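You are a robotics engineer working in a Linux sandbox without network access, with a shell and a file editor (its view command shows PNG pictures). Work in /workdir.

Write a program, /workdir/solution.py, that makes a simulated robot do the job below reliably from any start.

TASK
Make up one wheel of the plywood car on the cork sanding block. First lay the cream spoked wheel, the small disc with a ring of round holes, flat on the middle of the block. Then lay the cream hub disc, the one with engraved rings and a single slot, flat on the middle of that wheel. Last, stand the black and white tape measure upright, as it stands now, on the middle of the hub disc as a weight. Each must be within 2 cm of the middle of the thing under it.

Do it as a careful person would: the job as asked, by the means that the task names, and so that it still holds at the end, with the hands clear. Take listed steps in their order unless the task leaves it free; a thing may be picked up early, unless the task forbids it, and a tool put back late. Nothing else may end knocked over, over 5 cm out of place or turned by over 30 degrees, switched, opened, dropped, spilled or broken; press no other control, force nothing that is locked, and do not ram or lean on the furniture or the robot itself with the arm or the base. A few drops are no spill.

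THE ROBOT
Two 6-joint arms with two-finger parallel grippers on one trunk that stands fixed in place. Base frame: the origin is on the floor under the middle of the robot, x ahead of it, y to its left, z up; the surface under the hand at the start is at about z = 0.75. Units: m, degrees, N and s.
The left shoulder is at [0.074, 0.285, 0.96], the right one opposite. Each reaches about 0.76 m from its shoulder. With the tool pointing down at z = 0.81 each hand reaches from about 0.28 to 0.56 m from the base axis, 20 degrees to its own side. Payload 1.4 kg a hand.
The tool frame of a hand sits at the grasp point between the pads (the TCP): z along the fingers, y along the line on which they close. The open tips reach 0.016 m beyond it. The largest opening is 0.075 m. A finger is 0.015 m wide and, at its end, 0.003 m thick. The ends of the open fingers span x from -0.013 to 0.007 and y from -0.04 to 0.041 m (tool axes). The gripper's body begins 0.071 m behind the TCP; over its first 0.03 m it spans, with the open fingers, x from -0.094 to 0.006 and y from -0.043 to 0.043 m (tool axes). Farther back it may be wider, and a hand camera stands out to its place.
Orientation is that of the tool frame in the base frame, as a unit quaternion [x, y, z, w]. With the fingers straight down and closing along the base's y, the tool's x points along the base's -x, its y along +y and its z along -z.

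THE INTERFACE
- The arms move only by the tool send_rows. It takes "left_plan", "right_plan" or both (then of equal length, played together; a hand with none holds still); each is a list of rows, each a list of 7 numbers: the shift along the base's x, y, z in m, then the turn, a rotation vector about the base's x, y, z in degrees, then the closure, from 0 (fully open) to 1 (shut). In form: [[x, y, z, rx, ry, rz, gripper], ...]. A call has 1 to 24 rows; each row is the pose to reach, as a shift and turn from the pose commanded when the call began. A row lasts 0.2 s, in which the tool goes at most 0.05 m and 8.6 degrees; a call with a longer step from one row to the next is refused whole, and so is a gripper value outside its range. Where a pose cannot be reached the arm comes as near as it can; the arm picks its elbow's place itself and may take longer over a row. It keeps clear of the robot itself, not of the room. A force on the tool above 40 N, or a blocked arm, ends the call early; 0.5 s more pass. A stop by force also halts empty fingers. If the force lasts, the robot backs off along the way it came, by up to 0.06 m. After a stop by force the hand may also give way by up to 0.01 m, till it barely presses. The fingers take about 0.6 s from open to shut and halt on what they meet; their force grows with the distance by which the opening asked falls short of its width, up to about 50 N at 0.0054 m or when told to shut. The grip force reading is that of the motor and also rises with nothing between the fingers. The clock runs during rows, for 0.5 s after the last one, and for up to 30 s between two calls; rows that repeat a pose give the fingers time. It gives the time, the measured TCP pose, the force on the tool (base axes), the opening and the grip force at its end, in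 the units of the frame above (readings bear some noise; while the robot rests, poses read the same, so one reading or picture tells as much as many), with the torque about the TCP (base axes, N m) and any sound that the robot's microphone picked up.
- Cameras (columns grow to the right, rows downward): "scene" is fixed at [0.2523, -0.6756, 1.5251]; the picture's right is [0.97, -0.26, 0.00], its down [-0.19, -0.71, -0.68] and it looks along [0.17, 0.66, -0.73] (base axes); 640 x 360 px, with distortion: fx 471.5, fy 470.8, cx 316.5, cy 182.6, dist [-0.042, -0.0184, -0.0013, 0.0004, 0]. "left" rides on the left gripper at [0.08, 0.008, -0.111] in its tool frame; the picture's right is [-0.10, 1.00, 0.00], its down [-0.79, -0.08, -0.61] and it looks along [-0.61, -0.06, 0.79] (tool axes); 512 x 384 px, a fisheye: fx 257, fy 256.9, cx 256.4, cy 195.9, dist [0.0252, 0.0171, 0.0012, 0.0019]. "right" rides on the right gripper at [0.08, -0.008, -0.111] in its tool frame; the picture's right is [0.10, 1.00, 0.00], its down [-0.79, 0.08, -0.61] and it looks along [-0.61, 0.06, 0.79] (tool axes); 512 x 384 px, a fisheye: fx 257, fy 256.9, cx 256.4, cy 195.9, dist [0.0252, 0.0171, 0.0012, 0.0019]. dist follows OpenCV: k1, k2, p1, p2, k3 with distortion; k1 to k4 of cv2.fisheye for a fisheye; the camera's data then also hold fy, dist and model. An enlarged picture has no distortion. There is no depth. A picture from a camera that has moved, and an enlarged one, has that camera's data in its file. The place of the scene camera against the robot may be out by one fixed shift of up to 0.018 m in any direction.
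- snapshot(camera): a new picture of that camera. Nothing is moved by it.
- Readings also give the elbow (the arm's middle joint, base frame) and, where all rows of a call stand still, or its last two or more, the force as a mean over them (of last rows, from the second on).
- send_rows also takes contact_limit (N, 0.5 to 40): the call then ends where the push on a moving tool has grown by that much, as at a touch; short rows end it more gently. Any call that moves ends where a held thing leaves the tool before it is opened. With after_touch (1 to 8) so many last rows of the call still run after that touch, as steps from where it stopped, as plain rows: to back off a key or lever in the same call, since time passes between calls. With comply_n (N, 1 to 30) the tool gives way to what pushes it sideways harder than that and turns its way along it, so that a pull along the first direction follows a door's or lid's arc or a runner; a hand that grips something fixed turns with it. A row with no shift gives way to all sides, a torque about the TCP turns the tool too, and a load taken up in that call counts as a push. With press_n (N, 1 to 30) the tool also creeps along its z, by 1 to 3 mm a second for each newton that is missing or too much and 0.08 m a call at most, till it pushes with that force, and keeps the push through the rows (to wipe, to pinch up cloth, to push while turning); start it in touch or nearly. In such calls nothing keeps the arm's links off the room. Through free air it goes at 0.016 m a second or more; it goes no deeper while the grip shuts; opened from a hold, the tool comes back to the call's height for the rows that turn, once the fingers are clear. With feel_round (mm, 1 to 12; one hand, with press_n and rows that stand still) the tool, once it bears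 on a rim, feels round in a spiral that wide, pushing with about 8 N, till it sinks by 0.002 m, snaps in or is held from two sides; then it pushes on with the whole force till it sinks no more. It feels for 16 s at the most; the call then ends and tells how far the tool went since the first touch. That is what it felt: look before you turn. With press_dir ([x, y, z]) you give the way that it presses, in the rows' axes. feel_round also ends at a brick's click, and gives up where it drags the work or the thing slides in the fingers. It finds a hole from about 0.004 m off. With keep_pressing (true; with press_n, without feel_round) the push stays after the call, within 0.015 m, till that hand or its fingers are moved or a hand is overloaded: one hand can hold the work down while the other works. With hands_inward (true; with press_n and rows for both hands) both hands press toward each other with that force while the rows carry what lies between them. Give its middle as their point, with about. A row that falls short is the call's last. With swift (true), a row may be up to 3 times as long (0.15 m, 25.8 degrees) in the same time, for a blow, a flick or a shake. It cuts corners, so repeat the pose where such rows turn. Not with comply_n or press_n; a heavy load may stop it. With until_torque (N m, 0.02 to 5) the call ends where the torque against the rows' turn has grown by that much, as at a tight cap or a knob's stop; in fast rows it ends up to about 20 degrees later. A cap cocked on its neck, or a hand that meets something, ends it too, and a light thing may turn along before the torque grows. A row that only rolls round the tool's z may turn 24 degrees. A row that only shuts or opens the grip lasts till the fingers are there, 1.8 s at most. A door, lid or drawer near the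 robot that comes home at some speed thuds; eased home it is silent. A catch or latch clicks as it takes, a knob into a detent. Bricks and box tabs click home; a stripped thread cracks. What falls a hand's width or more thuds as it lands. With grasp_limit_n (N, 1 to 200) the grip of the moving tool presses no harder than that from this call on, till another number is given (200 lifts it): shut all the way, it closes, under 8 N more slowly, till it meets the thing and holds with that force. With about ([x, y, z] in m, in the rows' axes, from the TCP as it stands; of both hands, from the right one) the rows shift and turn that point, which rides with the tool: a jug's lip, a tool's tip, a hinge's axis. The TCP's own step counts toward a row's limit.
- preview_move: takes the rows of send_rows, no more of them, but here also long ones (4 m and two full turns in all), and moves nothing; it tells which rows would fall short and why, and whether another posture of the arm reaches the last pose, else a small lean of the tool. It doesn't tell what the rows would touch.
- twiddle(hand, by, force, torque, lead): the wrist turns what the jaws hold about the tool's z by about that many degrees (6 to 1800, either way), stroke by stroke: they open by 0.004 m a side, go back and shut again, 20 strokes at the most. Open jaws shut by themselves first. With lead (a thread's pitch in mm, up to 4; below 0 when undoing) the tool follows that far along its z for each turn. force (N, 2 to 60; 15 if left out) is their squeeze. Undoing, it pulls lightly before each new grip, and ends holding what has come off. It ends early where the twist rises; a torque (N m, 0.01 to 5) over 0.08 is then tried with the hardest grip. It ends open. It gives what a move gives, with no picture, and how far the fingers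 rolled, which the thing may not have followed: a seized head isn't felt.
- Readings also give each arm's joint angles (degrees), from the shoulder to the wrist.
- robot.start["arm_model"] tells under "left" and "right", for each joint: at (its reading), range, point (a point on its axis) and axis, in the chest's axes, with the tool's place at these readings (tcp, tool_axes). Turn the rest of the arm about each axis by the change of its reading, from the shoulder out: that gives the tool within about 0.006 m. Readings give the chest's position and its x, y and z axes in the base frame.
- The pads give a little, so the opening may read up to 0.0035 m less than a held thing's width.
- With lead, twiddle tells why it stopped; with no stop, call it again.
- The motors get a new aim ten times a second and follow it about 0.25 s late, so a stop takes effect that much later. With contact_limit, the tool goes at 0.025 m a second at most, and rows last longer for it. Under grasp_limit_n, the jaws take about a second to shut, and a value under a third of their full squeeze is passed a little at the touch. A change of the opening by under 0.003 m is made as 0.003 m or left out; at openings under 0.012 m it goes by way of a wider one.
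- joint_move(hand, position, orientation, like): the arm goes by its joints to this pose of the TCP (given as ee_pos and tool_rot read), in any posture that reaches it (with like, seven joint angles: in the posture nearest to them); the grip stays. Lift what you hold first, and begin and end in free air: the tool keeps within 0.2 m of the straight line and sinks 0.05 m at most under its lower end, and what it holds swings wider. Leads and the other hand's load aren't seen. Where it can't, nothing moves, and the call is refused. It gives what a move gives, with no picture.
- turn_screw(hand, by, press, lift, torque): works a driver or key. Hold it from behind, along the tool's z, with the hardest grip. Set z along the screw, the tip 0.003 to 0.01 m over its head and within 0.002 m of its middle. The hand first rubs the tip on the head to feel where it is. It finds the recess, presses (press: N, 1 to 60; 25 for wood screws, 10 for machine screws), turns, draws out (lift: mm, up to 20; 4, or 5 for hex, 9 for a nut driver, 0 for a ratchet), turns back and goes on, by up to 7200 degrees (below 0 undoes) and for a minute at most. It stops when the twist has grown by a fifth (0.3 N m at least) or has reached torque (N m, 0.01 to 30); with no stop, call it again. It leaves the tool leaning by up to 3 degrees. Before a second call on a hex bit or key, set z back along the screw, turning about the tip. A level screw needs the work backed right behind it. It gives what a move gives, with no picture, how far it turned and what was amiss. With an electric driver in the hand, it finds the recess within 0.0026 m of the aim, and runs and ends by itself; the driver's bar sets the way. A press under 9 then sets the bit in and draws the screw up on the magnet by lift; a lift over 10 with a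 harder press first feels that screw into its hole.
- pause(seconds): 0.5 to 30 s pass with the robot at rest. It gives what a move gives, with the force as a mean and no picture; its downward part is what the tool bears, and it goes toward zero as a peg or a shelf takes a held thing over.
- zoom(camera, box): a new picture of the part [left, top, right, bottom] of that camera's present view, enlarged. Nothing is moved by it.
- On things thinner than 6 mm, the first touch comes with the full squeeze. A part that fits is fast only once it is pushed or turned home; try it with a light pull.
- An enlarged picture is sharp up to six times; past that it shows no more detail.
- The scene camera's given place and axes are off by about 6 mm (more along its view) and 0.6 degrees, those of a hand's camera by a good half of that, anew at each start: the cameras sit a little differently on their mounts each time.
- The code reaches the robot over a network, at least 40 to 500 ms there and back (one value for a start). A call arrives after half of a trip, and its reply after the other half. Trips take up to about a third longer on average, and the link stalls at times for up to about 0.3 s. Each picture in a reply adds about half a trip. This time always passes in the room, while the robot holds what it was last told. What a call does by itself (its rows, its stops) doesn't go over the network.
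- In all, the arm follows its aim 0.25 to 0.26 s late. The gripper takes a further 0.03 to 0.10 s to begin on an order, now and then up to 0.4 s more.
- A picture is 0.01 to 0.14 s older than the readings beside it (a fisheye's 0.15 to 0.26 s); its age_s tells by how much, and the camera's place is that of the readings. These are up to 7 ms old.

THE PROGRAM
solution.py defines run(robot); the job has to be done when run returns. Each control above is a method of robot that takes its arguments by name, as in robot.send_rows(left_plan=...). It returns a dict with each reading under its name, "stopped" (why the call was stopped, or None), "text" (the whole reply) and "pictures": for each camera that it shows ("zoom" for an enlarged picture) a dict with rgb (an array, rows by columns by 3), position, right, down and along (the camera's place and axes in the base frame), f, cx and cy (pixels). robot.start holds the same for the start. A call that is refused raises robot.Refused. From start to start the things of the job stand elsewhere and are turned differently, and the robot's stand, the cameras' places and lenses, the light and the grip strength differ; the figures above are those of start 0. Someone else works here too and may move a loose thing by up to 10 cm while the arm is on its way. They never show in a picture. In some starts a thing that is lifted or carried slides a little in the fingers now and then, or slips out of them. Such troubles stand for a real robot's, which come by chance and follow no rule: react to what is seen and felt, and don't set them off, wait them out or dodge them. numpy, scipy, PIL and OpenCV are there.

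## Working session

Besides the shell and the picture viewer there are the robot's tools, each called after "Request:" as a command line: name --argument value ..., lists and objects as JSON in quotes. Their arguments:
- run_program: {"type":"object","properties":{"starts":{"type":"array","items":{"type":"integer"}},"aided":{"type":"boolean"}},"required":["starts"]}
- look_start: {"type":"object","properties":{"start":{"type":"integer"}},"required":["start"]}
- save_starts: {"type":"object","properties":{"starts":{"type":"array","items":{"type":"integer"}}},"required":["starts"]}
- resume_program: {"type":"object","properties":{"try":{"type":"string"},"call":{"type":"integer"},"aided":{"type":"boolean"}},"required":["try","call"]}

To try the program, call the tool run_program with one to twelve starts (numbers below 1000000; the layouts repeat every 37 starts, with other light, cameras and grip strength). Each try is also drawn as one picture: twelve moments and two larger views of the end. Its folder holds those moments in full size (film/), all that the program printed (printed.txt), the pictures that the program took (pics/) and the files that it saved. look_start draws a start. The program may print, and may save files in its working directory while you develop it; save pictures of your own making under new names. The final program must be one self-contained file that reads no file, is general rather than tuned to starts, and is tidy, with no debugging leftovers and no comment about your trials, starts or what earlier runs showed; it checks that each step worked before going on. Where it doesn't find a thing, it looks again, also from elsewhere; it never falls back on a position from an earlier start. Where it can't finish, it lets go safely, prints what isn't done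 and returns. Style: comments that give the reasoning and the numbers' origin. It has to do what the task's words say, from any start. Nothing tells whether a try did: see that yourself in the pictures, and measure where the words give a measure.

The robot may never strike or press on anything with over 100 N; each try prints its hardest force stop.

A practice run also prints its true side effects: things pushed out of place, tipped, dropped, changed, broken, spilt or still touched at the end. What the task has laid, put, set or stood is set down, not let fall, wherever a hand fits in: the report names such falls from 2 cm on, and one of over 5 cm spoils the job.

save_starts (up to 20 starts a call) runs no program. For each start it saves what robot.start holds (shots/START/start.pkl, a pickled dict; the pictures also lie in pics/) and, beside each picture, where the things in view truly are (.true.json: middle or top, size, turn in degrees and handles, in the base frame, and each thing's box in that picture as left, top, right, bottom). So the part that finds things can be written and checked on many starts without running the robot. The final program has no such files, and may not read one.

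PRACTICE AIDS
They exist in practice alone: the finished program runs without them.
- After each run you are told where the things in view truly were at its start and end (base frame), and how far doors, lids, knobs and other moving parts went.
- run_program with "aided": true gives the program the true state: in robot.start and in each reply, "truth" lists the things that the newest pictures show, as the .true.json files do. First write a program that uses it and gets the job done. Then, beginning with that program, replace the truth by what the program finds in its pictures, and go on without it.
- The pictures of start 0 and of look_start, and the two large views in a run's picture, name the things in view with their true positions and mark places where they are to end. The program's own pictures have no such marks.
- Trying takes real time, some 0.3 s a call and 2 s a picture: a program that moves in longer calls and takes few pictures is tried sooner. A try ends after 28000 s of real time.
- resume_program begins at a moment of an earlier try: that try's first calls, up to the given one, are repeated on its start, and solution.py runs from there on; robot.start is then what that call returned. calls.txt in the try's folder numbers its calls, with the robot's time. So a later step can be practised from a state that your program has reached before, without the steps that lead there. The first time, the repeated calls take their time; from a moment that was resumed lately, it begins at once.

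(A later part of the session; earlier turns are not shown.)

```bash
cd /workdir && cat src/b2_solid.py src/c_arm.py
```

```text
# -- the block and the tape measure


def likeness(rgb, name):
    """1 for the thing's colour, -1 for the mat and the other thing, 0 for what tells nothing."""
    blue = blueness(rgb)
    mat = ramp(blue, 0.2, 0.36)
    if name == BLOCK:
        return ramp(blue, -0.06, -0.16) - mat
    cork = ramp(blue, -0.13, -0.2)  # warm light tints the black case nearly that much
    light = np.median(rgb[..., 2][mat > 0.5]) if mat.max() > 0.5 else 255
    green = ramp(rgb[..., 1] / (rgb[..., ::2].max(-1) + 10), 1.0, 1.15)  # a tray of its size is green
    dark = ramp(rgb[..., 0] / light, 0.64, 0.5) * (1 - mat) * (1 - cork) * (1 - green)
    # The case's label is blue and its clip mirrors the mat: small blue patches tell nothing.
    patches, _ = ndimage.label(mat > 0)
    return dark - mat * (np.bincount(patches.ravel())[patches] > 1200) - cork


class Silhouette:
    """Fits the outline of the block or the tape measure, both convex, to a picture."""

    def __init__(self, view, name, centre, reach, level=True):
        self.name, self.reach = name, reach
        self.shape = corners(Thing(name, np.zeros(3), np.eye(3)))
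        self.plan = Plan(view, centre, reach + 0.08, level)
        self.like = likeness(self.plan.rgb, name) * self.plan.known
        self.sums = np.cumsum(self.like, axis=1, dtype=float) - self.like / 2

    def hull(self, point, rot):
        pixels = np.clip(self.plan.pixels(point + self.shape @ rot.T), 0, len(self.like) - 1)
        return pixels[cv2.convexHull(pixels.astype(np.float32), returnPoints=False)[:, 0]]

    def cover(self, point, rot):
        """The sum of the likeness inside the outline, taken along it (Green's theorem)."""
        hull = self.hull(point, rot)
        edges = np.roll(hull, -1, axis=0) - hull
        along = hull[:, None] + edges[:, None] * np.linspace(0.02, 0.98, 25)[:, None]
        return sample(self.sums, along).mean(1) @ edges[:, 1]

    def fit(self, point, rot, shifts, turns, doubt=0.01):
        """The best pose, moving along and about the given axes; `doubt` ties it to the guess."""
        shifts, turns = np.array(shifts) * 0.001, np.reshape(turns, (-1, 3)) * np.radians(1.5)

        def pose(x):
            return (point + x[:len(shifts)] @ shifts,
                    Rotation.from_rotvec(x[len(shifts):] @ turns).as_matrix() @ rot)

        size = len(shifts) + len(turns)
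        simplex = np.vstack([np.zeros(size), 4 * np.eye(size)])
        best = minimize(lambda x: doubt * x @ x - self.cover(*pose(x)), simplex[0], method="Nelder-Mead",
                        options=dict(initial_simplex=simplex, xatol=0.1, fatol=0.5))
        return Thing(self.name, *pose(best.x))

    def share(self, thing, shown=0.55):
        """The thing's colour inside the outline less that in a band round it. The band rules
        out larger things of that colour, such as the display base or the robot."""
        outside = np.ones(self.like.shape, np.uint8)
        cv2.fillConvexPoly(outside, np.int32(self.hull(thing.point, thing.rot)), 0)
        distance = cv2.distanceTransform(outside, cv2.DIST_L2, 3)
        inside, band, known = outside == 0, (distance > 3) & (distance < 9), self.plan.known > 0
        if inside.sum() < 1000 or min(known[inside].mean(), known[band].mean()) < shown:
            return -1.0
        return self.like[inside & known].mean() - 2 * np.maximum(self.like[band & known], 0).mean()

    def search(self, stance):
        """Fits to the likeliest blobs, each with its share; `stance` is how the thing rests."""
        colour = np.maximum(self.like, 0)
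        blobs = cv2.GaussianBlur(colour, (0, 0), 14) - cv2.blur(colour, (131, 131))
        turns = Rotation.from_rotvec(np.outer([0, 45, 90, 135], UP), degrees=True).as_matrix() @ stance
        fits = [max((self.fit(point, rot, np.eye(3)[:2], [UP]) for rot in turns),
                    key=lambda fit: self.cover(fit.point, fit.rot))
                for point, _ in self.plan.peaks(blobs, 0.15, self.reach, 10)]
        return [(self.share(fit), fit) for fit in fits]


# ---------------------------------------------------------------------------- an arm

Sighting = namedtuple("Sighting", "q place rot middle normal height blur spot")


class Arm:
    """One arm: its kinematics, its calibration, and moves to true poses."""

    JOINTS = [0, 1, 3, 4, 5, 6]  # the third of the seven readings is a dummy
    # How far each joint at least trails its command through friction (three quarters of
    # the usual lag, so that adding it never overshoots).
    LAG = np.radians([0.14, 0.6, 0.3, 0.22, 0.1, 0.15])
    STIFFNESS = np.array([80, 80, 80, 30, 10, 10])  # N m a radian, from the sag under a load
    # Expected size of the errors: joint zeros (mostly at the wrist), a shift of the whole
    # arm, and the turn and shift of the camera on its mount.
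    SPREAD = np.r_[np.radians([0.7, 0.7, 0.7, 4, 4, 4]), [0.007] * 3,
                   np.radians([0.4] * 3), [0.003] * 3]

    def __init__(self, robot, side):
        self.robot, self.side, self.outward = robot, side, 1 if side == "left" else -1
        start = robot.start
        model, chest = start["arm_model"][side], np.array(start["chest position"])
        self.q_model = np.radians(model["at"])[self.JOINTS]
        self.pivots = np.array(model["point"])[self.JOINTS] + chest
        self.axes = unit(np.array(model["axis"])[self.JOINTS])
        self.tcp = np.array(model["tcp"]) + chest
        self.tool = Rotation.from_matrix(np.array(model["tool_axes"]).T).as_matrix()
        # Keep 3 degrees off the joints' ends, and the elbow bent: a straight arm is unsteady.
        self.limits = np.radians(np.array(model["range"])[self.JOINTS] + [3, -3])
        self.limits[2, 0] = np.radians(28)
        self.neutral = self.q_model * [0, 1, 1, 1, 1, 0]
        self.errors = np.zeros(len(self.SPREAD))
        self.sightings, self.tip_rays, self.last_disc = [], None, None
        self.gap, self.held = OPENING, None  # the held thing is kept in the tool frame
        self.note(start)
        self.q_aim, self.at_rest = self.q.copy(), True
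        self.first_view = View(start["pictures"][side], self)

    # -- kinematics

    def chain(self, q):
        """TCP, tool axes, Jacobian and joint places for rows of joint angles."""
        rot, shift = np.tile(np.eye(3), (len(q), 1, 1)), np.zeros((len(q), 3))
        axes, pivots = [], []
        for axis, pivot, angle in zip(self.axes, self.pivots, (q - self.q_model).T):
            axes.append(rot @ axis)
            pivots.append(rot @ pivot + shift)
            rot = rot @ Rotation.from_rotvec(np.outer(angle, axis)).as_matrix()
            shift = pivots[-1] - rot @ pivot
        point = rot @ self.tcp + shift
        axes, pivots = np.stack(axes, 1), np.stack(pivots, 1)
        jacobian = np.concatenate([np.cross(axes, point[:, None] - pivots), axes], 2)
        return point, rot @ self.tool, jacobian.transpose(0, 2, 1), pivots

    def true_chain(self, q, errors=None):
        """The same with the calibration; it leaves the TCP's start place nearly as read."""
        errors = self.errors if errors is None else errors
        point, rot, jacobian, pivots = self.chain(np.vstack([q, self.q_model]) + errors[:6])
        shift = errors[6:9] + self.tcp - point[-1]
        return point[:-1] + shift, rot[:-1], jacobian[:-1], pivots[:-1] + shift

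    def solve(self, points, rots, chain, seed=None):
        """Joint angles for rows of poses, and which are reached. Place goes before turn."""
        q = np.tile(self.neutral if seed is None else seed, (len(points), 1))
        low, high = self.limits.T if seed is None else (seed - 0.1, seed + 0.1)
        weights = np.array([1, 1, 1, 0.05, 0.05, 0.05])
        for _ in range(40):
            point, rot, jacobian, _ = chain(q)
            turn = Rotation.from_matrix(rots @ rot.transpose(0, 2, 1)).as_rotvec()
            miss, jacobian = np.c_[points - point, turn] * weights, jacobian * weights[:, None]
            if np.abs(miss).max() < 1e-6:
                break
            push = np.einsum("nij,ni->nj", jacobian, miss)
            free = ~(((q <= low) & (push < 0)) | ((q >= high) & (push > 0)))
            jacobian = jacobian * free[:, None]
            normal = jacobian.transpose(0, 2, 1) @ jacobian + 2e-5 * np.eye(6)
            step = np.linalg.solve(normal, (push * free)[..., None])[..., 0]
            step /= np.maximum(1, np.abs(step).max(1, keepdims=True) / 0.3)
            q = np.clip(q + step, low, high)
        return q, np.abs(miss).max(1) < 1e-4

    def joints_for(self, poses):
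        points, yaws, leans = (np.array(column, float) for column in zip(*poses))
        return self.solve(points, tool_axes(yaws, leans), self.true_chain)

    def frame(self):
        """The true TCP and tool axes."""
        point, rot, _, _ = self.true_chain(self.q[None])
        return point[0], rot[0]

    def pose(self):
        point, rot = self.frame()
        yaw = np.degrees(np.arctan2(-rot[0, 1], rot[1, 1]))
        return Pose(point, yaw, np.degrees(np.arctan2(rot[:, 2] @ heading(yaw), -rot[2, 2])))

    def note(self, reply):
        """Take in the readings; the pose is read more finely than the joint angles are."""
        self.reply = reply
        rot = Rotation.from_quat(reply[self.side + "_tool_rot"]).as_matrix()
        seed = np.radians(reply[self.side + "_joint angles"])[self.JOINTS]
        point = np.array(reply[self.side + "_ee_pos"])
        self.q = self.solve(point[None], rot[None], self.chain, seed)[0][0]
        self.width = reply[self.side + "_gripper_width"]

    # -- calibration

    def mounted(self, picture):
        """The picture's camera in the tool frame, as read."""
        point, rot, _, _ = self.chain(self.q[None])
        return rot[0].T @ (picture["position"] - point[0]), rot[0].T @ camera_axes(picture)

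    def cameras(self, q, places, rots, errors=None):
        """True places and axes of the camera for rows of joint angles and read mounts."""
        errors = self.errors if errors is None else errors
        point, rot, _, _ = self.true_chain(q, errors)
        mount = Rotation.from_rotvec(errors[9:12]).as_matrix()
        return point + turned(rot, places + errors[12:15]), rot @ mount @ rots

    def outlook(self):
        """The camera as it stands now, for aiming an enlarged picture."""
        view = copy.copy(self.first_view)
        view.q = self.q
        return view

    def learn(self, disc, height):
        """Calibrate on a disc whose top lies level at that height."""
        distance = np.linalg.norm(disc.middle)
        slant = np.linalg.norm(np.cross(disc.middle / distance, disc.facing))
        # An outline gives the tilt to about 0.12 degrees at 0.16 m and a slant of 30 degrees.
        blur = np.radians(0.12) * max(1, distance / 0.16 * 0.5 / max(slant, 0.05))
        self.sightings.append(Sighting(disc.view.q, *disc.view.mount, disc.middle, disc.facing,
                                       height, blur, len(self.sightings)))
        self.calibrate()
        last, self.last_disc = self.last_disc, disc
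        if last and last.name == disc.name and apart(last.thing().point, disc.thing().point) < 0.008:
            self.sightings[-1] = self.sightings[-1]._replace(spot=self.sightings[-2].spot)
            self.calibrate()  # it has not been moved, so the two sightings must agree

    def calibrate(self):
        """Fit the errors so that the discs seen lie level, each at its height and in one
        place, and so that the fingertips are where the camera sees them."""
        spots = sorted({s.spot for s in self.sightings})
        if spots:
            q, places, rots, middles, normals, heights, blur, spot = (
                np.array(column) for column in zip(*self.sightings))
            member = np.equal.outer(spot, spots).astype(float)

        def misfit(scaled):
            errors, parts = scaled * self.SPREAD, [scaled]
            if self.tip_rays is not None:
                place, rays, pads = self.tip_rays
                rays = Rotation.from_rotvec(errors[9:12]).apply(rays)
                parts.append(np.cross(pads - place - errors[12:15], rays).ravel() / 1e-4)
            if spots:
                place, rot = self.cameras(q, places, rots, errors)
                seen = place + turned(rot, middles)
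                means = member.T @ seen / member.sum(0)[:, None]
                # The joints' play leaves some 0.6 mm that no calibration takes up.
                parts += [(seen - member @ means)[:, :2].ravel() / 6e-4,
                          (seen[:, 2] - heights) / 6e-4,
                          (turned(rot, normals)[:, :2] / blur[:, None]).ravel()]
            return np.concatenate(parts)

        fit = least_squares(misfit, self.errors / self.SPREAD, loss="soft_l1", f_scale=3)
        self.errors = fit.x * self.SPREAD

    # -- moves

    def play(self, aims, rest=1, **options):
        """Send the arm through rows of joint angles, as shifts and turns of the tool."""
        path, self.at_rest = [self.q_aim], False
        for aim in aims:
            point, rot, _, _ = self.chain(np.array([path[-1], aim]))
            turn = np.degrees(Rotation.from_matrix(rot[1] @ rot[0].T).magnitude())
            # A row may go 0.05 m and 8.6 degrees; leave room for the curve between two aims.
            count = int(max(np.linalg.norm(point[1] - point[0]) / 0.042, turn / 7)) + 1
            path += list(np.linspace(path[-1], aim, count + 1)[1:])
        path += [path[-1]] * rest
        for first in range(0, len(path) - 1, 20):  # 20 rows keep a call's turn under 180 degrees
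            part = np.array(path[first:first + 21])
            point, rot, _, _ = self.chain(part)
            turns = Rotation.from_matrix(rot[1:] @ rot[0].T).as_rotvec(degrees=True)
            rows = np.c_[point[1:] - point[0], turns, np.full(len(turns), 1 - self.gap / OPENING)]
            self.note(self.robot.send_rows(**{self.side + "_plan": rows.tolist()}, **options))
            if self.reply["stopped"]:
                self.q_aim = self.q.copy()  # after a stop the command lies about at the tool
                raise Trouble(f"the {self.side} arm {self.reply['stopped']}")
            self.q_aim = part[-1]

    def glide(self, *poses, speed=0.15):
        """Go along straight lines through the poses, easing in and out of each, and lead each
        joint by its lag in the direction in which it last turned."""
        steps, last = [], self.pose()
        for pose in poses:
            turn = np.hypot(pose.yaw - last.yaw, pose.lean - last.lean)
            count = int(max(np.linalg.norm(pose.point - last.point) / (0.2 * speed), turn / 5)) + 2
            steps += between(last, pose, np.sin(np.linspace(0, np.pi / 2, count + 1)[1:]) ** 2)
            last = pose
        q, leads = self.joints_for(steps)[0], [np.zeros(6)]
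        for change in np.diff(np.vstack([self.q, q]), axis=0):
            leads.append(np.clip(leads[-1] + change / np.radians(0.1), -1, 1))
        self.play(q + self.LAG * leads[1:] + self.sag(q))
        return q[-1]

    def come_to_rest(self):
        """The soft arm sways by a centimetre for a second or two after a move, far more than
        its motors read, so a picture is only good for measuring once they stand quite still."""
        for _ in range(3):
            if not self.at_rest:
                before = self.frame()[0]
                self.note(self.robot.pause(seconds=0.5))
                self.at_rest = np.linalg.norm(self.frame()[0] - before) < 0.0005

    def travel(self, pose):
        """Go to a high pose, rising clear of everything first."""
        here = self.pose()
        rise = [shifted(here, (SAFE - here.point[2]) * UP)] if here.point[2] < SAFE - 0.015 else []
        self.glide(*rise, pose)

    def sag(self, q):
        """How far the joints give under the tape measure, which weighs about 2 N."""
        weight = 2.0 if self.held and self.held.name == TAPE else 0.0
        return self.chain(q)[2][:, 2] * weight / self.STIFFNESS

    def settle(self, pose, within=0.001, speed=0.15):
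        """Go there, then work off what friction has left, joint by joint."""
        goal = self.glide(pose, speed=speed)
        point, rot, _, _ = self.true_chain(goal[None])
        sag = self.sag(goal[None])[0]
        for _ in range(6):
            now, axes = self.frame()
            turn = np.degrees(Rotation.from_matrix(axes @ rot[0].T).magnitude())
            if np.linalg.norm(now - point[0]) < within and turn < 500 * within:  # 0.5 degrees a mm
                break
            miss = goal - self.q
            way = np.sign(miss)
            pushed = goal + sag + way * np.maximum(way * (self.q_aim - sag - self.q), self.LAG)
            self.play([np.where(np.abs(miss) > np.radians(0.04), pushed, self.q_aim)])

    def sink(self, depth):
        """Put the command lower by that much; on a surface each mm presses with about 0.5 N."""
        point, rot, _, _ = self.true_chain(self.q_aim[None])
        depths = np.linspace(0, depth, int(abs(depth) / 0.004) + 2)[1:]
        points = point - np.outer(depths, UP)
        self.play(self.solve(points, np.repeat(rot, len(points), 0), self.true_chain, self.q_aim)[0])

    def holds(self):
        return bool(self.held) and abs(self.width - SIZE[self.held.name][1]) < 0.006

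    def jaws(self, gap, **options):
        self.gap, self.last_disc = gap, None
        self.play([self.q_aim], rest=2, **options)
```

```bash
cd /workdir && cat src/d_bench.py
```

```text
# ---------------------------------------------------------------------------- the bench

MIDDLE, EVERYWHERE = np.array([0.42, 0.0, TABLE + PLY]), 0.46  # all that the two arms can reach
NEARBY = 0.14  # someone may move a thing by 0.1 m, and an uncalibrated look is 0.04 m out
SIDES = [(0, 0), (40, 10), (-40, 20), (20, 25), (-20, 5)]  # the hand's turn and lean for a look


class Bench:
    """What is known of the things, and the looks that keep it up to date."""

    def __init__(self, robot):
        self.robot = robot
        self.arms = [Arm(robot, "left"), Arm(robot, "right")]
        self.things = {}  # where each was last seen
        self.stacked = 0  # how many have been seen in their place on the block
        self.clear_views = {arm: [] for arm in self.arms}

    def other(self, arm):
        return self.arms[1 - self.arms.index(arm)]

    def support(self, name, point):
        """The height of what a thing at that place rests on."""
        block = self.things.get(BLOCK)
        if name == BLOCK or not block or distance_to(block, at_height(point, block.point[2])) > 0:
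            return TABLE
        under = min(self.stacked, STACK.index(name) - 1) if apart(point, block.point) < 0.02 else 0
        return top(block)[2] + under * PLY

    def summit(self):
        """Where the next thing belongs."""
        return top(self.things[BLOCK]) + self.stacked * PLY * UP

    # -- reading pictures

    def snapshot(self, arm=None):
        camera = arm.side if arm else "scene"
        return View(self.robot.snapshot(camera=camera)["pictures"][camera], arm)

    def zoom(self, view, points):
        reply = self.robot.zoom(camera=view.arm.side if view.arm else "scene", box=view.box(points))
        return View(reply["pictures"]["zoom"], view.arm)

    def close_up(self, view, point, reach):
        """The disc in an enlarged picture of that place, or None."""
        close = self.zoom(view, point + (reach + 0.018) * circle(UP, 8))
        return next(filter(None, (read_disc(close, *spot) for spot in round_spots(close, point, reach, 3))), None)

    def gauge(self, disc):
        """Note a disc that lies on something; if it lies as expected, calibrate the arm on it."""
        arm, seen = disc.view.arm, disc.thing()
        height = self.support(disc.name, seen.point) + PLY
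        if height > TABLE + SIZE[BLOCK][2] + 1.5 * PLY:
            # The wheel shows past the hub that lies on it and so falsifies the outline's size
            # and tilt. Only the direction holds; the height is known.
            eye = disc.view.camera()[0]
            point = eye + (top(seen) - eye) * (height - eye[2]) / (top(seen)[2] - eye[2])
            DBG("disc on disc", top(seen) * 1000, round(tilt(seen.rot[:, 2]), 2), point * 1000)
            seen = Thing(disc.name, point - PLY / 2 * UP, np.eye(3))
        elif arm:
            # What is unexpected narrows from the arm's raw error down to less than a ply.
            count = len(arm.sightings)
            if (abs(top(seen)[2] - height) < max(0.002, 0.03 / (1 + 2 * count))
                    and tilt(seen.rot[:, 2]) < max(2, 12 / (1 + count))):
                arm.learn(disc, height)
            DBG("disc", arm.side, disc.name, "raw", top(seen) * 1000, round(tilt(seen.rot[:, 2]), 2), "cal", top(disc.thing()) * 1000, round(tilt(disc.thing().rot[:, 2]), 2), len(arm.sightings) > count)
            seen = disc.thing()
        self.things[disc.name] = seen
        return seen

    def spot_discs(self, view, names, centre, reach):
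        """Note and return those of the named discs that a fresh picture shows near there."""
        seen = {}
        for point, _ in round_spots(view, centre, reach):
            disc = len(seen) < len(names) and self.close_up(view, point, 0.012)
            if disc and disc.name in names and disc.name not in seen:
                seen[disc.name] = self.gauge(disc)
        return seen

    def spot_solid(self, view, name, centre, reach):
        floors = {TABLE, self.summit()[2]} if name == TAPE and BLOCK in self.things else {TABLE}
        fits = [(share, fit) for floor in floors
                for share, fit in Silhouette(view, name, at_height(centre, floor + SIZE[name][2] / 2),
                                             reach).search(np.eye(3))
                if share > 0.3 and abs(self.support(name, fit.point) - floor) < 0.01]
        if not fits:
            return None
        share, self.things[name] = max(fits, key=lambda pair: pair[0])
        DBG("solid", view.arm.side if view.arm else "scene", name, self.things[name].point * 1000, round(bearing(self.things[name].rot[:, 0])), round(share, 2))
        return self.things[name]

    def spot(self, view, name):
        """Whether the picture shows the thing anywhere."""
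        find, names = (self.spot_discs, [name]) if name in DISCS else (self.spot_solid, name)
        return bool(find(view, names, MIDDLE, EVERYWHERE))

    def inspect(self, arm, discs, centre):
        """A picture from where the hand is, and what it shows of the block, the tape measure
        and the named discs near that centre."""
        arm.come_to_rest()
        view, seen = self.snapshot(arm), {}
        # The block comes first, as it tells what the others rest on.
        for name in (BLOCK, TAPE):
            if name in self.things and not (arm.held and arm.held.name == name):
                seen[name] = self.spot_solid(view, name, self.things[name].point, NEARBY)
        if discs:
            seen.update(self.spot_discs(view, discs, centre, NEARBY))
        seen = {name: thing for name, thing in seen.items() if thing}
        self.note_clear(view, seen.values())
        return view, seen

    def bare_cream(self, view, thing):
        """The area in which a lower disc shows on the block beside the topmost thing."""
        plan = Plan(view, top(self.things[BLOCK]), 0.04)
        beside = plan.known.astype(np.uint8)
        outline = cv2.convexHull(np.int32(plan.pixels(corners(thing)).round()))
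        cv2.fillConvexPoly(beside, outline, 0)
        cv2.polylines(beside, [outline], True, 0, 7)  # 3 mm for the outline's error
        cream = creaminess(cv2.GaussianBlur(plan.rgb, (0, 0), 1.0))
        cork = likeness(plan.rgb, BLOCK) > 0.9
        pale = (cream > 2 * np.median(cream[cork])) & (np.abs(blueness(plan.rgb)) < 0.15)
        return np.sum(pale * beside) * plan.STEP ** 2

    # -- room to move in

    def note_clear(self, view, things):
        """Keep each pixel's distance from the clutter: all but the mat and the given things."""
        clear = np.uint8(blueness(cv2.GaussianBlur(view.rgb, (0, 0), 0.7)) > 0.28)
        for thing in things:
            outline = cv2.convexHull(np.int32(view.pixels(corners(thing)).round()))
            cv2.fillConvexPoly(clear, outline, 1)
            cv2.polylines(clear, [outline], True, 1, 5)
        known = view.open_part() > 0
        distance = cv2.distanceTransform(clear | ~known, cv2.DIST_L2, 3)
        self.clear_views[view.arm].append((view, np.where(known, distance, -1)))

    def clearance(self, arm, points):
        """How far points surely are from the clutter, or -1 where no picture shows them.
        A point is free if any picture shows the mat behind it."""
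        best = np.full(points.shape[:-1], -1.0)
        for view, distance in self.clear_views[arm][-8:]:
            place, rot = view.camera()
            local = (points - place) @ rot
            pixels = np.clip(view.lens(local).round(), 0, np.array(distance.shape[::-1]) - 1).astype(int)
            free = distance[pixels[..., 1], pixels[..., 0]]
            best = np.maximum(best, np.where(free < 0, -1, free * np.linalg.norm(local, axis=-1) / view.focal[0]))
        return best

    def crowding(self, arm, poses, shape, moved):
        """For each pose, how near the points of a shape (tool frame) come to anything but the
        moved thing: 0 is clear, 10 and more is likely to touch."""
        places, yaws, leans = (np.array(column, float) for column in zip(*poses))
        points = places[:, None] + turned(tool_axes(yaws, leans)[:, None], shape)
        heights, cost = points[..., 2], np.zeros(len(poses))
        for name, thing in self.things.items():
            upper = self.support(name, thing.point) + SIZE[name][2]
            on_top = name != TAPE and heights.min(1) > upper - 0.003
            margin = 0.007 if name in DISCS else 0.015
            if name != moved:
                cost += np.where(on_top, 0, 30 * ramp(distance_to(thing, points).min(1), margin, 0) ** 2)
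        if self.clear_views[arm]:
            clearance = self.clearance(arm, points)
            near = np.where(clearance < 0, 0.1, ramp(clearance, 0.007, 0) ** 2)
            # Near the mat a point that is not seen free is in the clutter; higher up it may
            # only lie in front of flat parts, so there it takes many points to count.
            cost += 12 * (near * (heights < TABLE + 0.006)).max(1) + 0.4 * (near * (heights < CLUTTER)).sum(1)
        return cost

    # -- going to look

    def park(self, arm):
        """Out to its own side, where the other arm and its camera do not reach."""
        pose = Pose(np.array([0.27, 0.42 * arm.outward, TABLE + 0.2]), 20 * arm.outward, 0)
        if apart(arm.pose().point, pose.point) > 0.05:
            arm.travel(pose)

    def look_from(self, arm, name, turn, least_lean):
        """Inspect a thing from a high pose whose fingers point just short of it, turned by so
        much from the arm's own direction and leaning no more than the reach needs."""
        point = self.things[name].point
        yaw = bearing(point - arm.pivots[0]) + turn
        poses = [Pose(at_height(point, SAFE) - (0.015 + (SAFE - TABLE) * np.tan(np.radians(lean))) * heading(yaw),
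                      yaw, lean) for lean in range(least_lean, 41, 5)]
        reached = arm.joints_for(poses)[1]
        self.park(self.other(arm))
        arm.travel(poses[reached.argmax() if reached.any() else -1])
        # Halfway up the block, the discs on it and those on the mat both seem near their size.
        return self.inspect(arm, DISCS if name == BLOCK else [name] * (name in DISCS), point)

    def look(self, arm, name, also=None):
        """Look at a thing from one side after another, till it and the other named one show.
        Returns the last picture that shows it, with all that is in that picture."""
        found = None
        for side in SIDES[:3]:
            before = self.things[name].point
            view, seen = self.look_from(arm, name, *side)
            if name in seen:
                found = view, seen
                # If it was moved meanwhile, this was a look from far aside, which is not exact.
                if (also or name) in seen and apart(seen[name].point, before) < 0.04:
                    break
        if not found:
            del self.things[name]
            raise Trouble(f"the {name} is no longer where it was")
        return found

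    def get_ready(self, arm):
        """Calibrate an arm: on its fingertips against bare mat, then on a disc from three sides."""
        for out in (0.3, 0.2, 0.1, 0.4):
            if arm.tip_rays is None:
                self.park(self.other(arm))
                arm.travel(Pose(np.array([0.27, out * arm.outward, SAFE]), 0, 0))
                point, rot = arm.frame()
                tips = point + grid([TIP_X], [-0.05, 0.05], [TIP_Z]) @ rot.T
                arm.tip_rays = tip_rays(self.zoom(arm.outlook(), tips))
                arm.calibrate()
                DBG("tips", arm.side, arm.tip_rays is not None, arm.errors[12:] * 1000)
        for name in sorted(DISCS, key=lambda name: apart(self.things[name].point, arm.pivots[0])):
            for side in SIDES:
                if len(arm.sightings) >= 3:
                    return
                self.look_from(arm, name, *side)
        for name in DISCS:
            del self.things[name]
        raise Trouble(f"the {arm.side} hand's camera shows no disc where it was")

    def search(self, name):
        """Find a thing anywhere: by the scene camera, else by each hand from high above."""
        if self.spot(self.snapshot(), name):
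            return
        for arm in self.arms:
            self.park(arm)
        if self.spot(self.snapshot(), name):
            return
        for x, out, lean in [(0.36, 0.12, 0), (0.42, 0.25, 15), (0.42, 0.0, 15), (0.27, 0.2, 0)]:
            for arm in self.arms:
                arm.travel(Pose(np.array([x, out * arm.outward, TABLE + 0.22]), 0, lean))
                arm.come_to_rest()
                if self.spot(self.snapshot(arm), name):
                    return
                self.park(arm)
        raise Trouble(f"no camera shows the {name}")
```

```bash
cd /workdir && cat src/e_job.py
```

```text
# ---------------------------------------------------------------------------- the job

LEANS = np.arange(0, 36, 5)  # beyond that the hand's camera comes down to the block's height
YAWS = np.arange(-130, 131, 10)
# The jaws open 7 mm a side round a disc and 12 mm round the tape measure, to fit in by neighbours.
GAP = {WHEEL: 0.044, HUB: 0.044, TAPE: 0.058}
# In N. Under 8 N the jaws shut slowly; a hard bite can shoot a disc out like a pip.
SQUEEZE = {WHEEL: 7, HUB: 7, TAPE: 200}
# How far a thing can slide down in the fingers and still be held.
SLIDE = {WHEEL: 0.0, HUB: 0.0, TAPE: 0.02}
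# From the near rim of a disc between the fingertips toward the hand's camera (tool frame).
SIGHT_LINE = np.linspace([0.022, 0, 0.008], [0.05, 0, -0.05], 8)


def grip_pose(thing, yaw, lean):
    """A disc is pinched with the fingertips on the ground. The tape measure is held a little
    over its middle, so that it hangs straight."""
    if thing.name == TAPE:
        return Pose(thing.point + 0.008 * UP, yaw, lean)
    # Of a leaning fingertip only the corner is as low as the rim, so that must meet its middle.
    back = np.interp(lean, [0, 10, 25, 35], [0.005, 0.0035, 0.0015, 0.0008])
    corner = foot(thing) - back * heading(yaw)
    return Pose(corner - tool_axes(yaw, lean) @ [TIP_X, 0, TIP_Z], yaw, lean)


def in_tool(thing, point, rot):
    return Thing(thing.name, (thing.point - point) @ rot, rot.T @ thing.rot)


def in_room(thing, point, rot):
    return Thing(thing.name, point + rot @ thing.point, rot @ thing.rot)


def put_pose(held, goal, like):
    """A pose turned like the given one, with the held thing's middle over the goal and its
    lowest point or a fingertip's at that height."""
    rot = tool_axes(like.yaw, like.lean)
    lowest = (np.vstack([corners(held), [TIP_X, 0, TIP_Z]]) @ rot[2]).min()
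    return like._replace(point=goal - at_height(rot @ held.point, lowest))


def turn_cost(name, turn):
    """The tape measure is to stand as it stood, so it is turned as little as the reach allows."""
    turn = np.abs(turn)
    return turn / 15 + np.maximum(turn - 25, 0) / 2 if name == TAPE else turn / 100


class Job(Bench):
    """The three moves, each of them looked at afterwards and made again if it did not hold."""

    reviewer = None  # the arm that has seen the stack since a thing was last moved

    # -- planning

    def strain(self, arm, poses, name):
        """The cost of working at each pose: infinite out of reach, else mostly the crowding."""
        # 8 mm to spare, for what a closer look will correct; and the lift must be in reach too.
        farther = [shifted(pose, 0.008 * unit(at_height(pose.point - arm.pivots[0], 0)) + rise * UP)
                   for rise in (0, 0.06) for pose in poses]
        q, reached = arm.joints_for(farther)
        cost = (self.crowding(arm, poses, gripper_points(GAP[name]), name)
                + np.array([pose.lean for pose in poses]) / 15 + np.abs(q[:len(poses), -1]) / 3)
        return np.where(reached.reshape(2, -1).all(0), cost, np.inf)

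    def plan(self, arm, name, goal):
        """The cost and pose of the best grip that also serves at the goal with the same lean."""
        thing = self.things[name]
        yaws = YAWS if name in DISCS else (bearing(thing.rot[:, 0]) + 90) % 180 + np.array([-270, -90, 90])
        there = thing._replace(point=goal + SIZE[name][2] / 2 * UP)
        picks = [grip_pose(thing, yaw, lean) for lean in LEANS for yaw in yaws]
        puts = [grip_pose(there, yaw, lean) for lean in LEANS for yaw in YAWS]
        onward = (self.strain(arm, puts, name).reshape(len(LEANS), 1, -1)
                  + turn_cost(name, yaws[:, None] - YAWS)).min(2).ravel()
        if name in DISCS:
            onward += np.minimum(self.crowding(arm, picks, SIGHT_LINE, name) / 4, 5)
        else:  # second best: a grip 12 mm higher keeps the fingertips over a block beside it
            picks, onward = picks + [shifted(pose, 0.012 * UP) for pose in picks], np.r_[onward, onward + 3]
        cost = self.strain(arm, picks, name) + onward
        cost[[abs(pose.yaw) > YAWS.max() for pose in picks]] = np.inf
        return cost.min(), picks[cost.argmin()]

    def plan_put(self, arm, grip, goal):
        name = arm.held.name
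        yaws = np.array([yaw for yaw in grip.yaw + np.arange(-150, 151, 5) if abs(yaw) <= YAWS.max()])
        poses = [put_pose(arm.held, goal, grip._replace(yaw=yaw)) for yaw in yaws]
        cost = self.strain(arm, poses, name) + turn_cost(name, yaws - grip.yaw)
        if np.isinf(cost.min()):
            raise Trouble(f"the {arm.side} arm cannot reach the {name}'s place with this grip")
        DBG(" put", poses[cost.argmin()].point * 1000, round(poses[cost.argmin()].yaw), round(cost.min(), 1))
        return poses[cost.argmin()]

    def free_spot(self, arm, name):
        """A patch of bare mat, 0.14 m across, where both arms can work."""
        spots = grid([0.30, 0.34, 0.38, 0.42], np.linspace(-0.18, 0.18, 13), [TABLE])
        patch = np.vstack([radius * circle(UP, 24) for radius in np.linspace(0.005, 0.07, 10)])
        cost = self.crowding(arm, [Pose(spot, 0, 0) for spot in spots], patch, name) + 20 * np.abs(spots[:, 1])
        return spots[cost.argmin()]

    # -- taking hold

    def check_room(self, arm, name, grip):
        """Before the fingers go down: has the block or the tape measure been moved into their way?"""
        before, shape = dict(self.things), gripper_points(GAP[name])
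        planned = self.crowding(arm, [grip], shape, name)[0]
        seen = self.inspect(arm, [], grip.point)[1]
        moved = [each for each in seen if apart(seen[each].point, before[each].point) > 0.025]
        if moved and (name in moved or self.crowding(arm, [grip], shape, name)[0] > planned + 5):
            raise Trouble(f"the {moved[0]} has been moved")

    def aim_at_disc(self, arm, name):
        """A close look on the way down. None if something hides the disc: then the last look
        holds, and the jaws' width will tell."""
        arm.come_to_rest()
        before = self.things[name]
        disc = self.close_up(arm.outlook(), top(before), 0.012)
        if disc and disc.name == name:
            return disc
        self.inspect(arm, [name], before.point)
        if apart(self.things[name].point, before.point) > 0.012:
            raise Trouble(f"the {name} is no longer under the hand")
        DBG("  blind")
        return None

    def pinch(self, arm, name, grip):
        """Both fingertips down beside a disc; returns it as last seen."""
        arm.glide(shifted(grip, 0.035 * UP), speed=0.08)
        self.check_room(arm, name, grip)
        disc = self.aim_at_disc(arm, name)
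        seen = self.gauge(disc) if disc else self.things[name]
        grip, drift = grip_pose(seen, grip.yaw, grip.lean), np.zeros(3)
        for _ in range(3):
            aim = shifted(grip, -drift)
            arm.settle(shifted(aim, 0.008 * UP), speed=0.04)
            arm.glide(aim, speed=0.015)
            arm.sink(0.007)  # through the joints' friction, to rest on the tips with a few N
            disc = self.aim_at_disc(arm, name)
            seen = disc.thing() if disc else seen
            now = arm.pose()
            miss = now.point - grip_pose(seen, now.yaw, now.lean).point
            along, across = miss @ heading(grip.yaw), miss @ heading(grip.yaw + 90)
            DBG("  touch miss along, across, up", np.array([along, across, miss[2]]) * 1000, "tool", in_tool(seen, *arm.frame()).point * 1000, "roll", round(np.degrees(seen.rot[:, 2] @ arm.frame()[1][:, 1]), 2), "F", arm.reply[arm.side + "_ft_force"])
            # The tip's edge is 12 mm long, the jaws centre the disc, and its rim is 3 mm high.
            if abs(along) < 0.0025 and abs(across) < 0.004 and miss[2] < 0.002:
                break
            drift += at_height(miss, np.clip(miss[2], 0, 0.003))
        return seen

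    def aim_at_tape(self, arm):
        arm.come_to_rest()
        before = self.things[TAPE]
        outline = Silhouette(self.snapshot(arm), TAPE, before.point, 0.02, level=False)
        seen = outline.fit(before.point, before.rot, np.eye(3)[:2], [UP])
        DBG("  clasp", seen.point * 1000, round(bearing(seen.rot[:, 0]), 1), round(outline.share(seen, shown=0.3), 2))
        if outline.share(seen, shown=0.3) < 0.3 or apart(seen.point, before.point) > 0.015:
            raise Trouble("the tape measure is no longer under the hand")
        self.things[TAPE] = seen
        return seen

    def clasp(self, arm, grip):
        """Down on both sides of the tape measure; returns it as last seen."""
        over = foot(self.things[TAPE])[2] + SIZE[TAPE][2] + TIP_Z + 0.012
        arm.glide(grip._replace(point=at_height(grip.point, over)), speed=0.08)
        self.check_room(arm, TAPE, grip)
        seen = self.aim_at_tape(arm)
        yaw = grip.yaw + (bearing(seen.rot[:, 0]) - grip.yaw + 90) % 180 - 90
        for height in (over, grip.point[2]):
            arm.settle(Pose(at_height(seen.point, height), yaw, grip.lean), 0.002, speed=0.05)
        return self.aim_at_tape(arm)

    def take(self, arm, name, grip):
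        arm.gap = GAP[name]
        arm.travel(grip._replace(point=at_height(grip.point, SAFE)))
        thing = self.pinch(arm, name, grip) if name in DISCS else self.clasp(arm, grip)
        arm.jaws(0, grasp_limit_n=SQUEEZE[name])
        DBG("  width", arm.width)
        if abs(arm.width - SIZE[name][1]) > 0.004:  # the pads give by up to 3.5 mm
            raise Trouble(f"the jaws shut to {1000 * arm.width:.0f} mm on the {name}")
        held = in_tool(thing, *arm.frame())
        arm.held = held._replace(point=held.point * [1, 0, 1])  # the jaws have centred it

    def check_hold(self, arm):
        """See how the thing sits in the fingers now; it may have slid."""
        name = arm.held.name
        if not arm.holds():
            raise Trouble(f"the {name} has slipped out of the fingers")
        point, rot = arm.frame()
        guess = in_room(arm.held, point, rot)
        if name in DISCS:
            disc = self.close_up(arm.outlook(), top(guess), 0.012)
            seen = disc.thing() if disc and disc.name == name else guess
        else:
            # Its distance from the camera shows badly, but it can hardly slide any way but down.
            outline = Silhouette(self.snapshot(arm), TAPE, guess.point, 0.03, level=False)
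            seen = outline.fit(guess.point, guess.rot, [UP], [], doubt=0.05)
            DBG("  share", round(outline.share(seen, shown=0.3), 2))
            seen = seen if outline.share(seen, shown=0.3) > 0.3 else guess
        DBG("  held", name, "moved", (seen.point - guess.point) * 1000, "at", seen.point * 1000, "tilt", round(tilt(seen.rot[:, 2]), 1), arm.width, seen is guess)
        arm.held = in_tool(seen, point, rot)

    # -- carrying and setting down

    def carry(self, arm, goal, put):
        """To a pose beside and over the goal, from where the held thing does not hide it. The
        lowest way is taken that would be clear even after a slide, so that a slip is a short fall."""
        here, name = arm.pose(), arm.held.name
        down = -UP @ arm.frame()[1]
        shape = np.vstack([gripper_points(arm.width), corners(arm.held), corners(arm.held) + SLIDE[name] * down])
        across = (0.055 if name in DISCS else 0.09) * heading(put.yaw + 90)  # the latter clears the block
        side = np.sign((here.point - put.point) @ across) or 1
        routes, costs = [], []
        for rise in (0.016, 0.035, 0.065):  # the last clears the car from the block's height
            for way in (side, -side):
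                end = shifted(put, way * across + rise * UP)
                start = here._replace(point=at_height(here.point, max(end.point[2], here.point[2] + 0.016)))
                path = between(start, end, np.linspace(0, 1, 12))
                routes.append((rise * UP, way * across, start))
                costs.append(self.crowding(arm, path, shape, name).max() + 60 * rise + (way != side)
                             + 100 * (not arm.joints_for([end])[1][0]))
        DBG("  routes", np.array(costs))
        rise, aside, start = routes[np.argmin(costs)]
        arm.glide(start, speed=0.05)
        self.check_hold(arm)
        end = shifted(put_pose(arm.held, goal, put), rise + aside)
        slid = max(end.point[2] - put.point[2] - rise[2], 0)
        arm.glide(shifted(start, slid * UP), end, speed=0.1)

    def set_down(self, arm, goal, put):
        """From beside the goal: over it, down onto it, and away upward."""
        name, here = arm.held.name, arm.pose()
        self.check_hold(arm)
        put = put_pose(arm.held, goal, put)
        height = max(here.point[2], put.point[2] + 0.012 + SLIDE[name])
        arm.glide(*(pose._replace(point=at_height(pose.point, height)) for pose in (here, put)), speed=0.07)
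        if name == TAPE:
            self.check_hold(arm)
            put = put_pose(arm.held, goal, put)
        arm.settle(shifted(put, 0.008 * UP), 0.0012, speed=0.04)
        if name == TAPE:
            arm.glide(put, speed=0.015)
            arm.sink(0.003)  # till the hub bears its weight
        else:
            arm.glide(shifted(put, 0.001 * UP), speed=0.015)  # pressed on, opening tips would drag the wheel
        DBG("  release miss", (arm.pose().point - put.point) * 1000, "F", arm.reply[arm.side + "_ft_force"])
        self.let_go(arm)

    def let_go(self, arm):
        """Open, a little at first so that the thing is not flicked, and rise straight up."""
        if arm.held:
            thing = in_room(arm.held, *arm.frame())
            height = self.support(thing.name, thing.point) + SIZE[thing.name][2] / 2  # even if it fell
            self.things[thing.name], arm.held = thing._replace(point=at_height(thing.point, height)), None
            arm.jaws(SIZE[thing.name][1] + 0.008)
            if thing.name == TAPE:
                arm.jaws(GAP[TAPE])
        elif arm.gap == 0:
            arm.jaws(arm.width + 0.008)
        here = arm.pose()
        arm.glide(here._replace(point=at_height(here.point, max(SAFE, here.point[2]))), speed=0.06)
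        arm.gap = OPENING

    def deliver(self, arm, grip):
        """Set the held thing on top of the stack, wherever that is by then."""
        base = STACK[self.stacked]
        for _ in range(3):
            goal = self.summit()
            put = self.plan_put(arm, grip, goal)
            self.carry(arm, goal, put)
            seen = self.inspect(arm, [base] * (base in DISCS), goal)[1]
            if base not in seen or apart(seen[base].point, self.summit()) > 0.02:
                raise Trouble(f"the {base} is no longer where it was")
            if apart(seen[base].point, goal) < 0.025:
                return self.set_down(arm, at_height(seen[base].point, top(seen[base])[2]), put)
        raise Trouble(f"the {base} keeps being moved")

    def move(self, arm, name, spot=None):
        """Take a thing to the top of the stack, or to a spot on the mat. If that cannot be
        done, it is put back."""
        self.reviewer = None
        self.look(arm, name)
        cost, grip = self.plan(arm, name, self.summit() if spot is None else spot)
        DBG(" grip", arm.side, round(cost, 1), grip.point * 1000, grip.yaw, grip.lean)
        if np.isinf(cost):
            raise Trouble(f"the {name} is out of the {arm.side} arm's reach")
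        try:
            self.take(arm, name, grip)
            grip, origin = arm.pose(), foot(self.things[name])
            if spot is None:
                self.deliver(arm, grip)
            else:
                self.bring(arm, spot, self.plan_put(arm, grip, spot))
        except Trouble:
            if arm.holds():
                self.bring(arm, origin, put_pose(arm.held, origin, grip))
            raise

    def bring(self, arm, goal, put):
        self.carry(arm, goal, put)
        self.set_down(arm, goal, put)

    # -- the steps

    def review(self, arm, within, expected):
        """Look at the block and count what is rightly stacked on it. The lowest thing that
        shows is the top of the stack; those under it were counted before they were covered."""
        view, seen = self.look(arm, BLOCK, also=expected)
        level = next((level for level in (1, 2, 3) if STACK[level] in seen), 0)
        thing, self.reviewer = seen[STACK[level]], arm
        off = apart(thing.point, seen[BLOCK].point)
        cream = self.bare_cream(view, thing) if level else 0
        DBG(" review", level, (thing.point - seen[BLOCK].point) * 1000, "tilt", round(tilt(thing.rot[:, 2]), 1), "cream", round(cream * 1e6))
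        if not level or off > 0.03 or cream > 1.5e-4:  # a fifth of a disc
            self.stacked = 0
        elif level <= self.stacked + 1:
            self.stacked = level - (off > within or tilt(thing.rot[:, 2]) > 4)

    def step(self, within):
        """The next move, and a look at what came of it."""
        for name in [BLOCK] + STACK[self.stacked + 1:]:
            if name not in self.things:
                self.search(name)
        for arm in self.arms:
            if len(arm.sightings) < 3:
                self.get_ready(arm)
        name = STACK[self.stacked + 1]
        # What belongs higher up but lies on the block is set aside first; so is what one arm
        # must pass on to the other.
        early = [each for each in STACK[self.stacked + 2:] if self.support(each, self.things[each].point) > TABLE]
        costs = [self.plan(arm, name, self.summit())[0] for arm in self.arms]
        DBG("STEP", name, "arm costs", np.array(costs), early, "t", max(arm.reply["time_s"] for arm in self.arms))
        if early or np.isinf(min(costs)):
            name = early[-1] if early else name
            arm = min(self.arms, key=lambda arm: apart(arm.pivots[0], self.things[name].point))
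            self.look(arm, name)
            self.move(arm, name, self.free_spot(arm, name))
            return self.review(arm, within, STACK[self.stacked])
        arm, before = self.arms[np.argmin(costs)], self.stacked
        if arm is not self.reviewer:
            self.review(arm, within, STACK[self.stacked])
        if self.stacked == before:
            self.move(arm, name)
            self.review(arm, within, name)

    def do(self):
        for attempt in range(12):
            try:
                # Things within 10 mm of the block's middle are within the task's 20 mm of each
                # other. Retries may use a little more, rather than take all apart again.
                self.step(within=np.interp(attempt, [2, 6], [0.01, 0.016]))
            except Trouble as trouble:
                print("Trouble:", trouble)
                for arm in self.arms:
                    if arm.gap < OPENING:
                        self.let_go(arm)
            if self.stacked == 3:
                break
        for arm in self.arms:
            self.park(arm)
        print("done" if self.stacked == 3 else "not done")


def run(robot):
    Job(robot).do()
```

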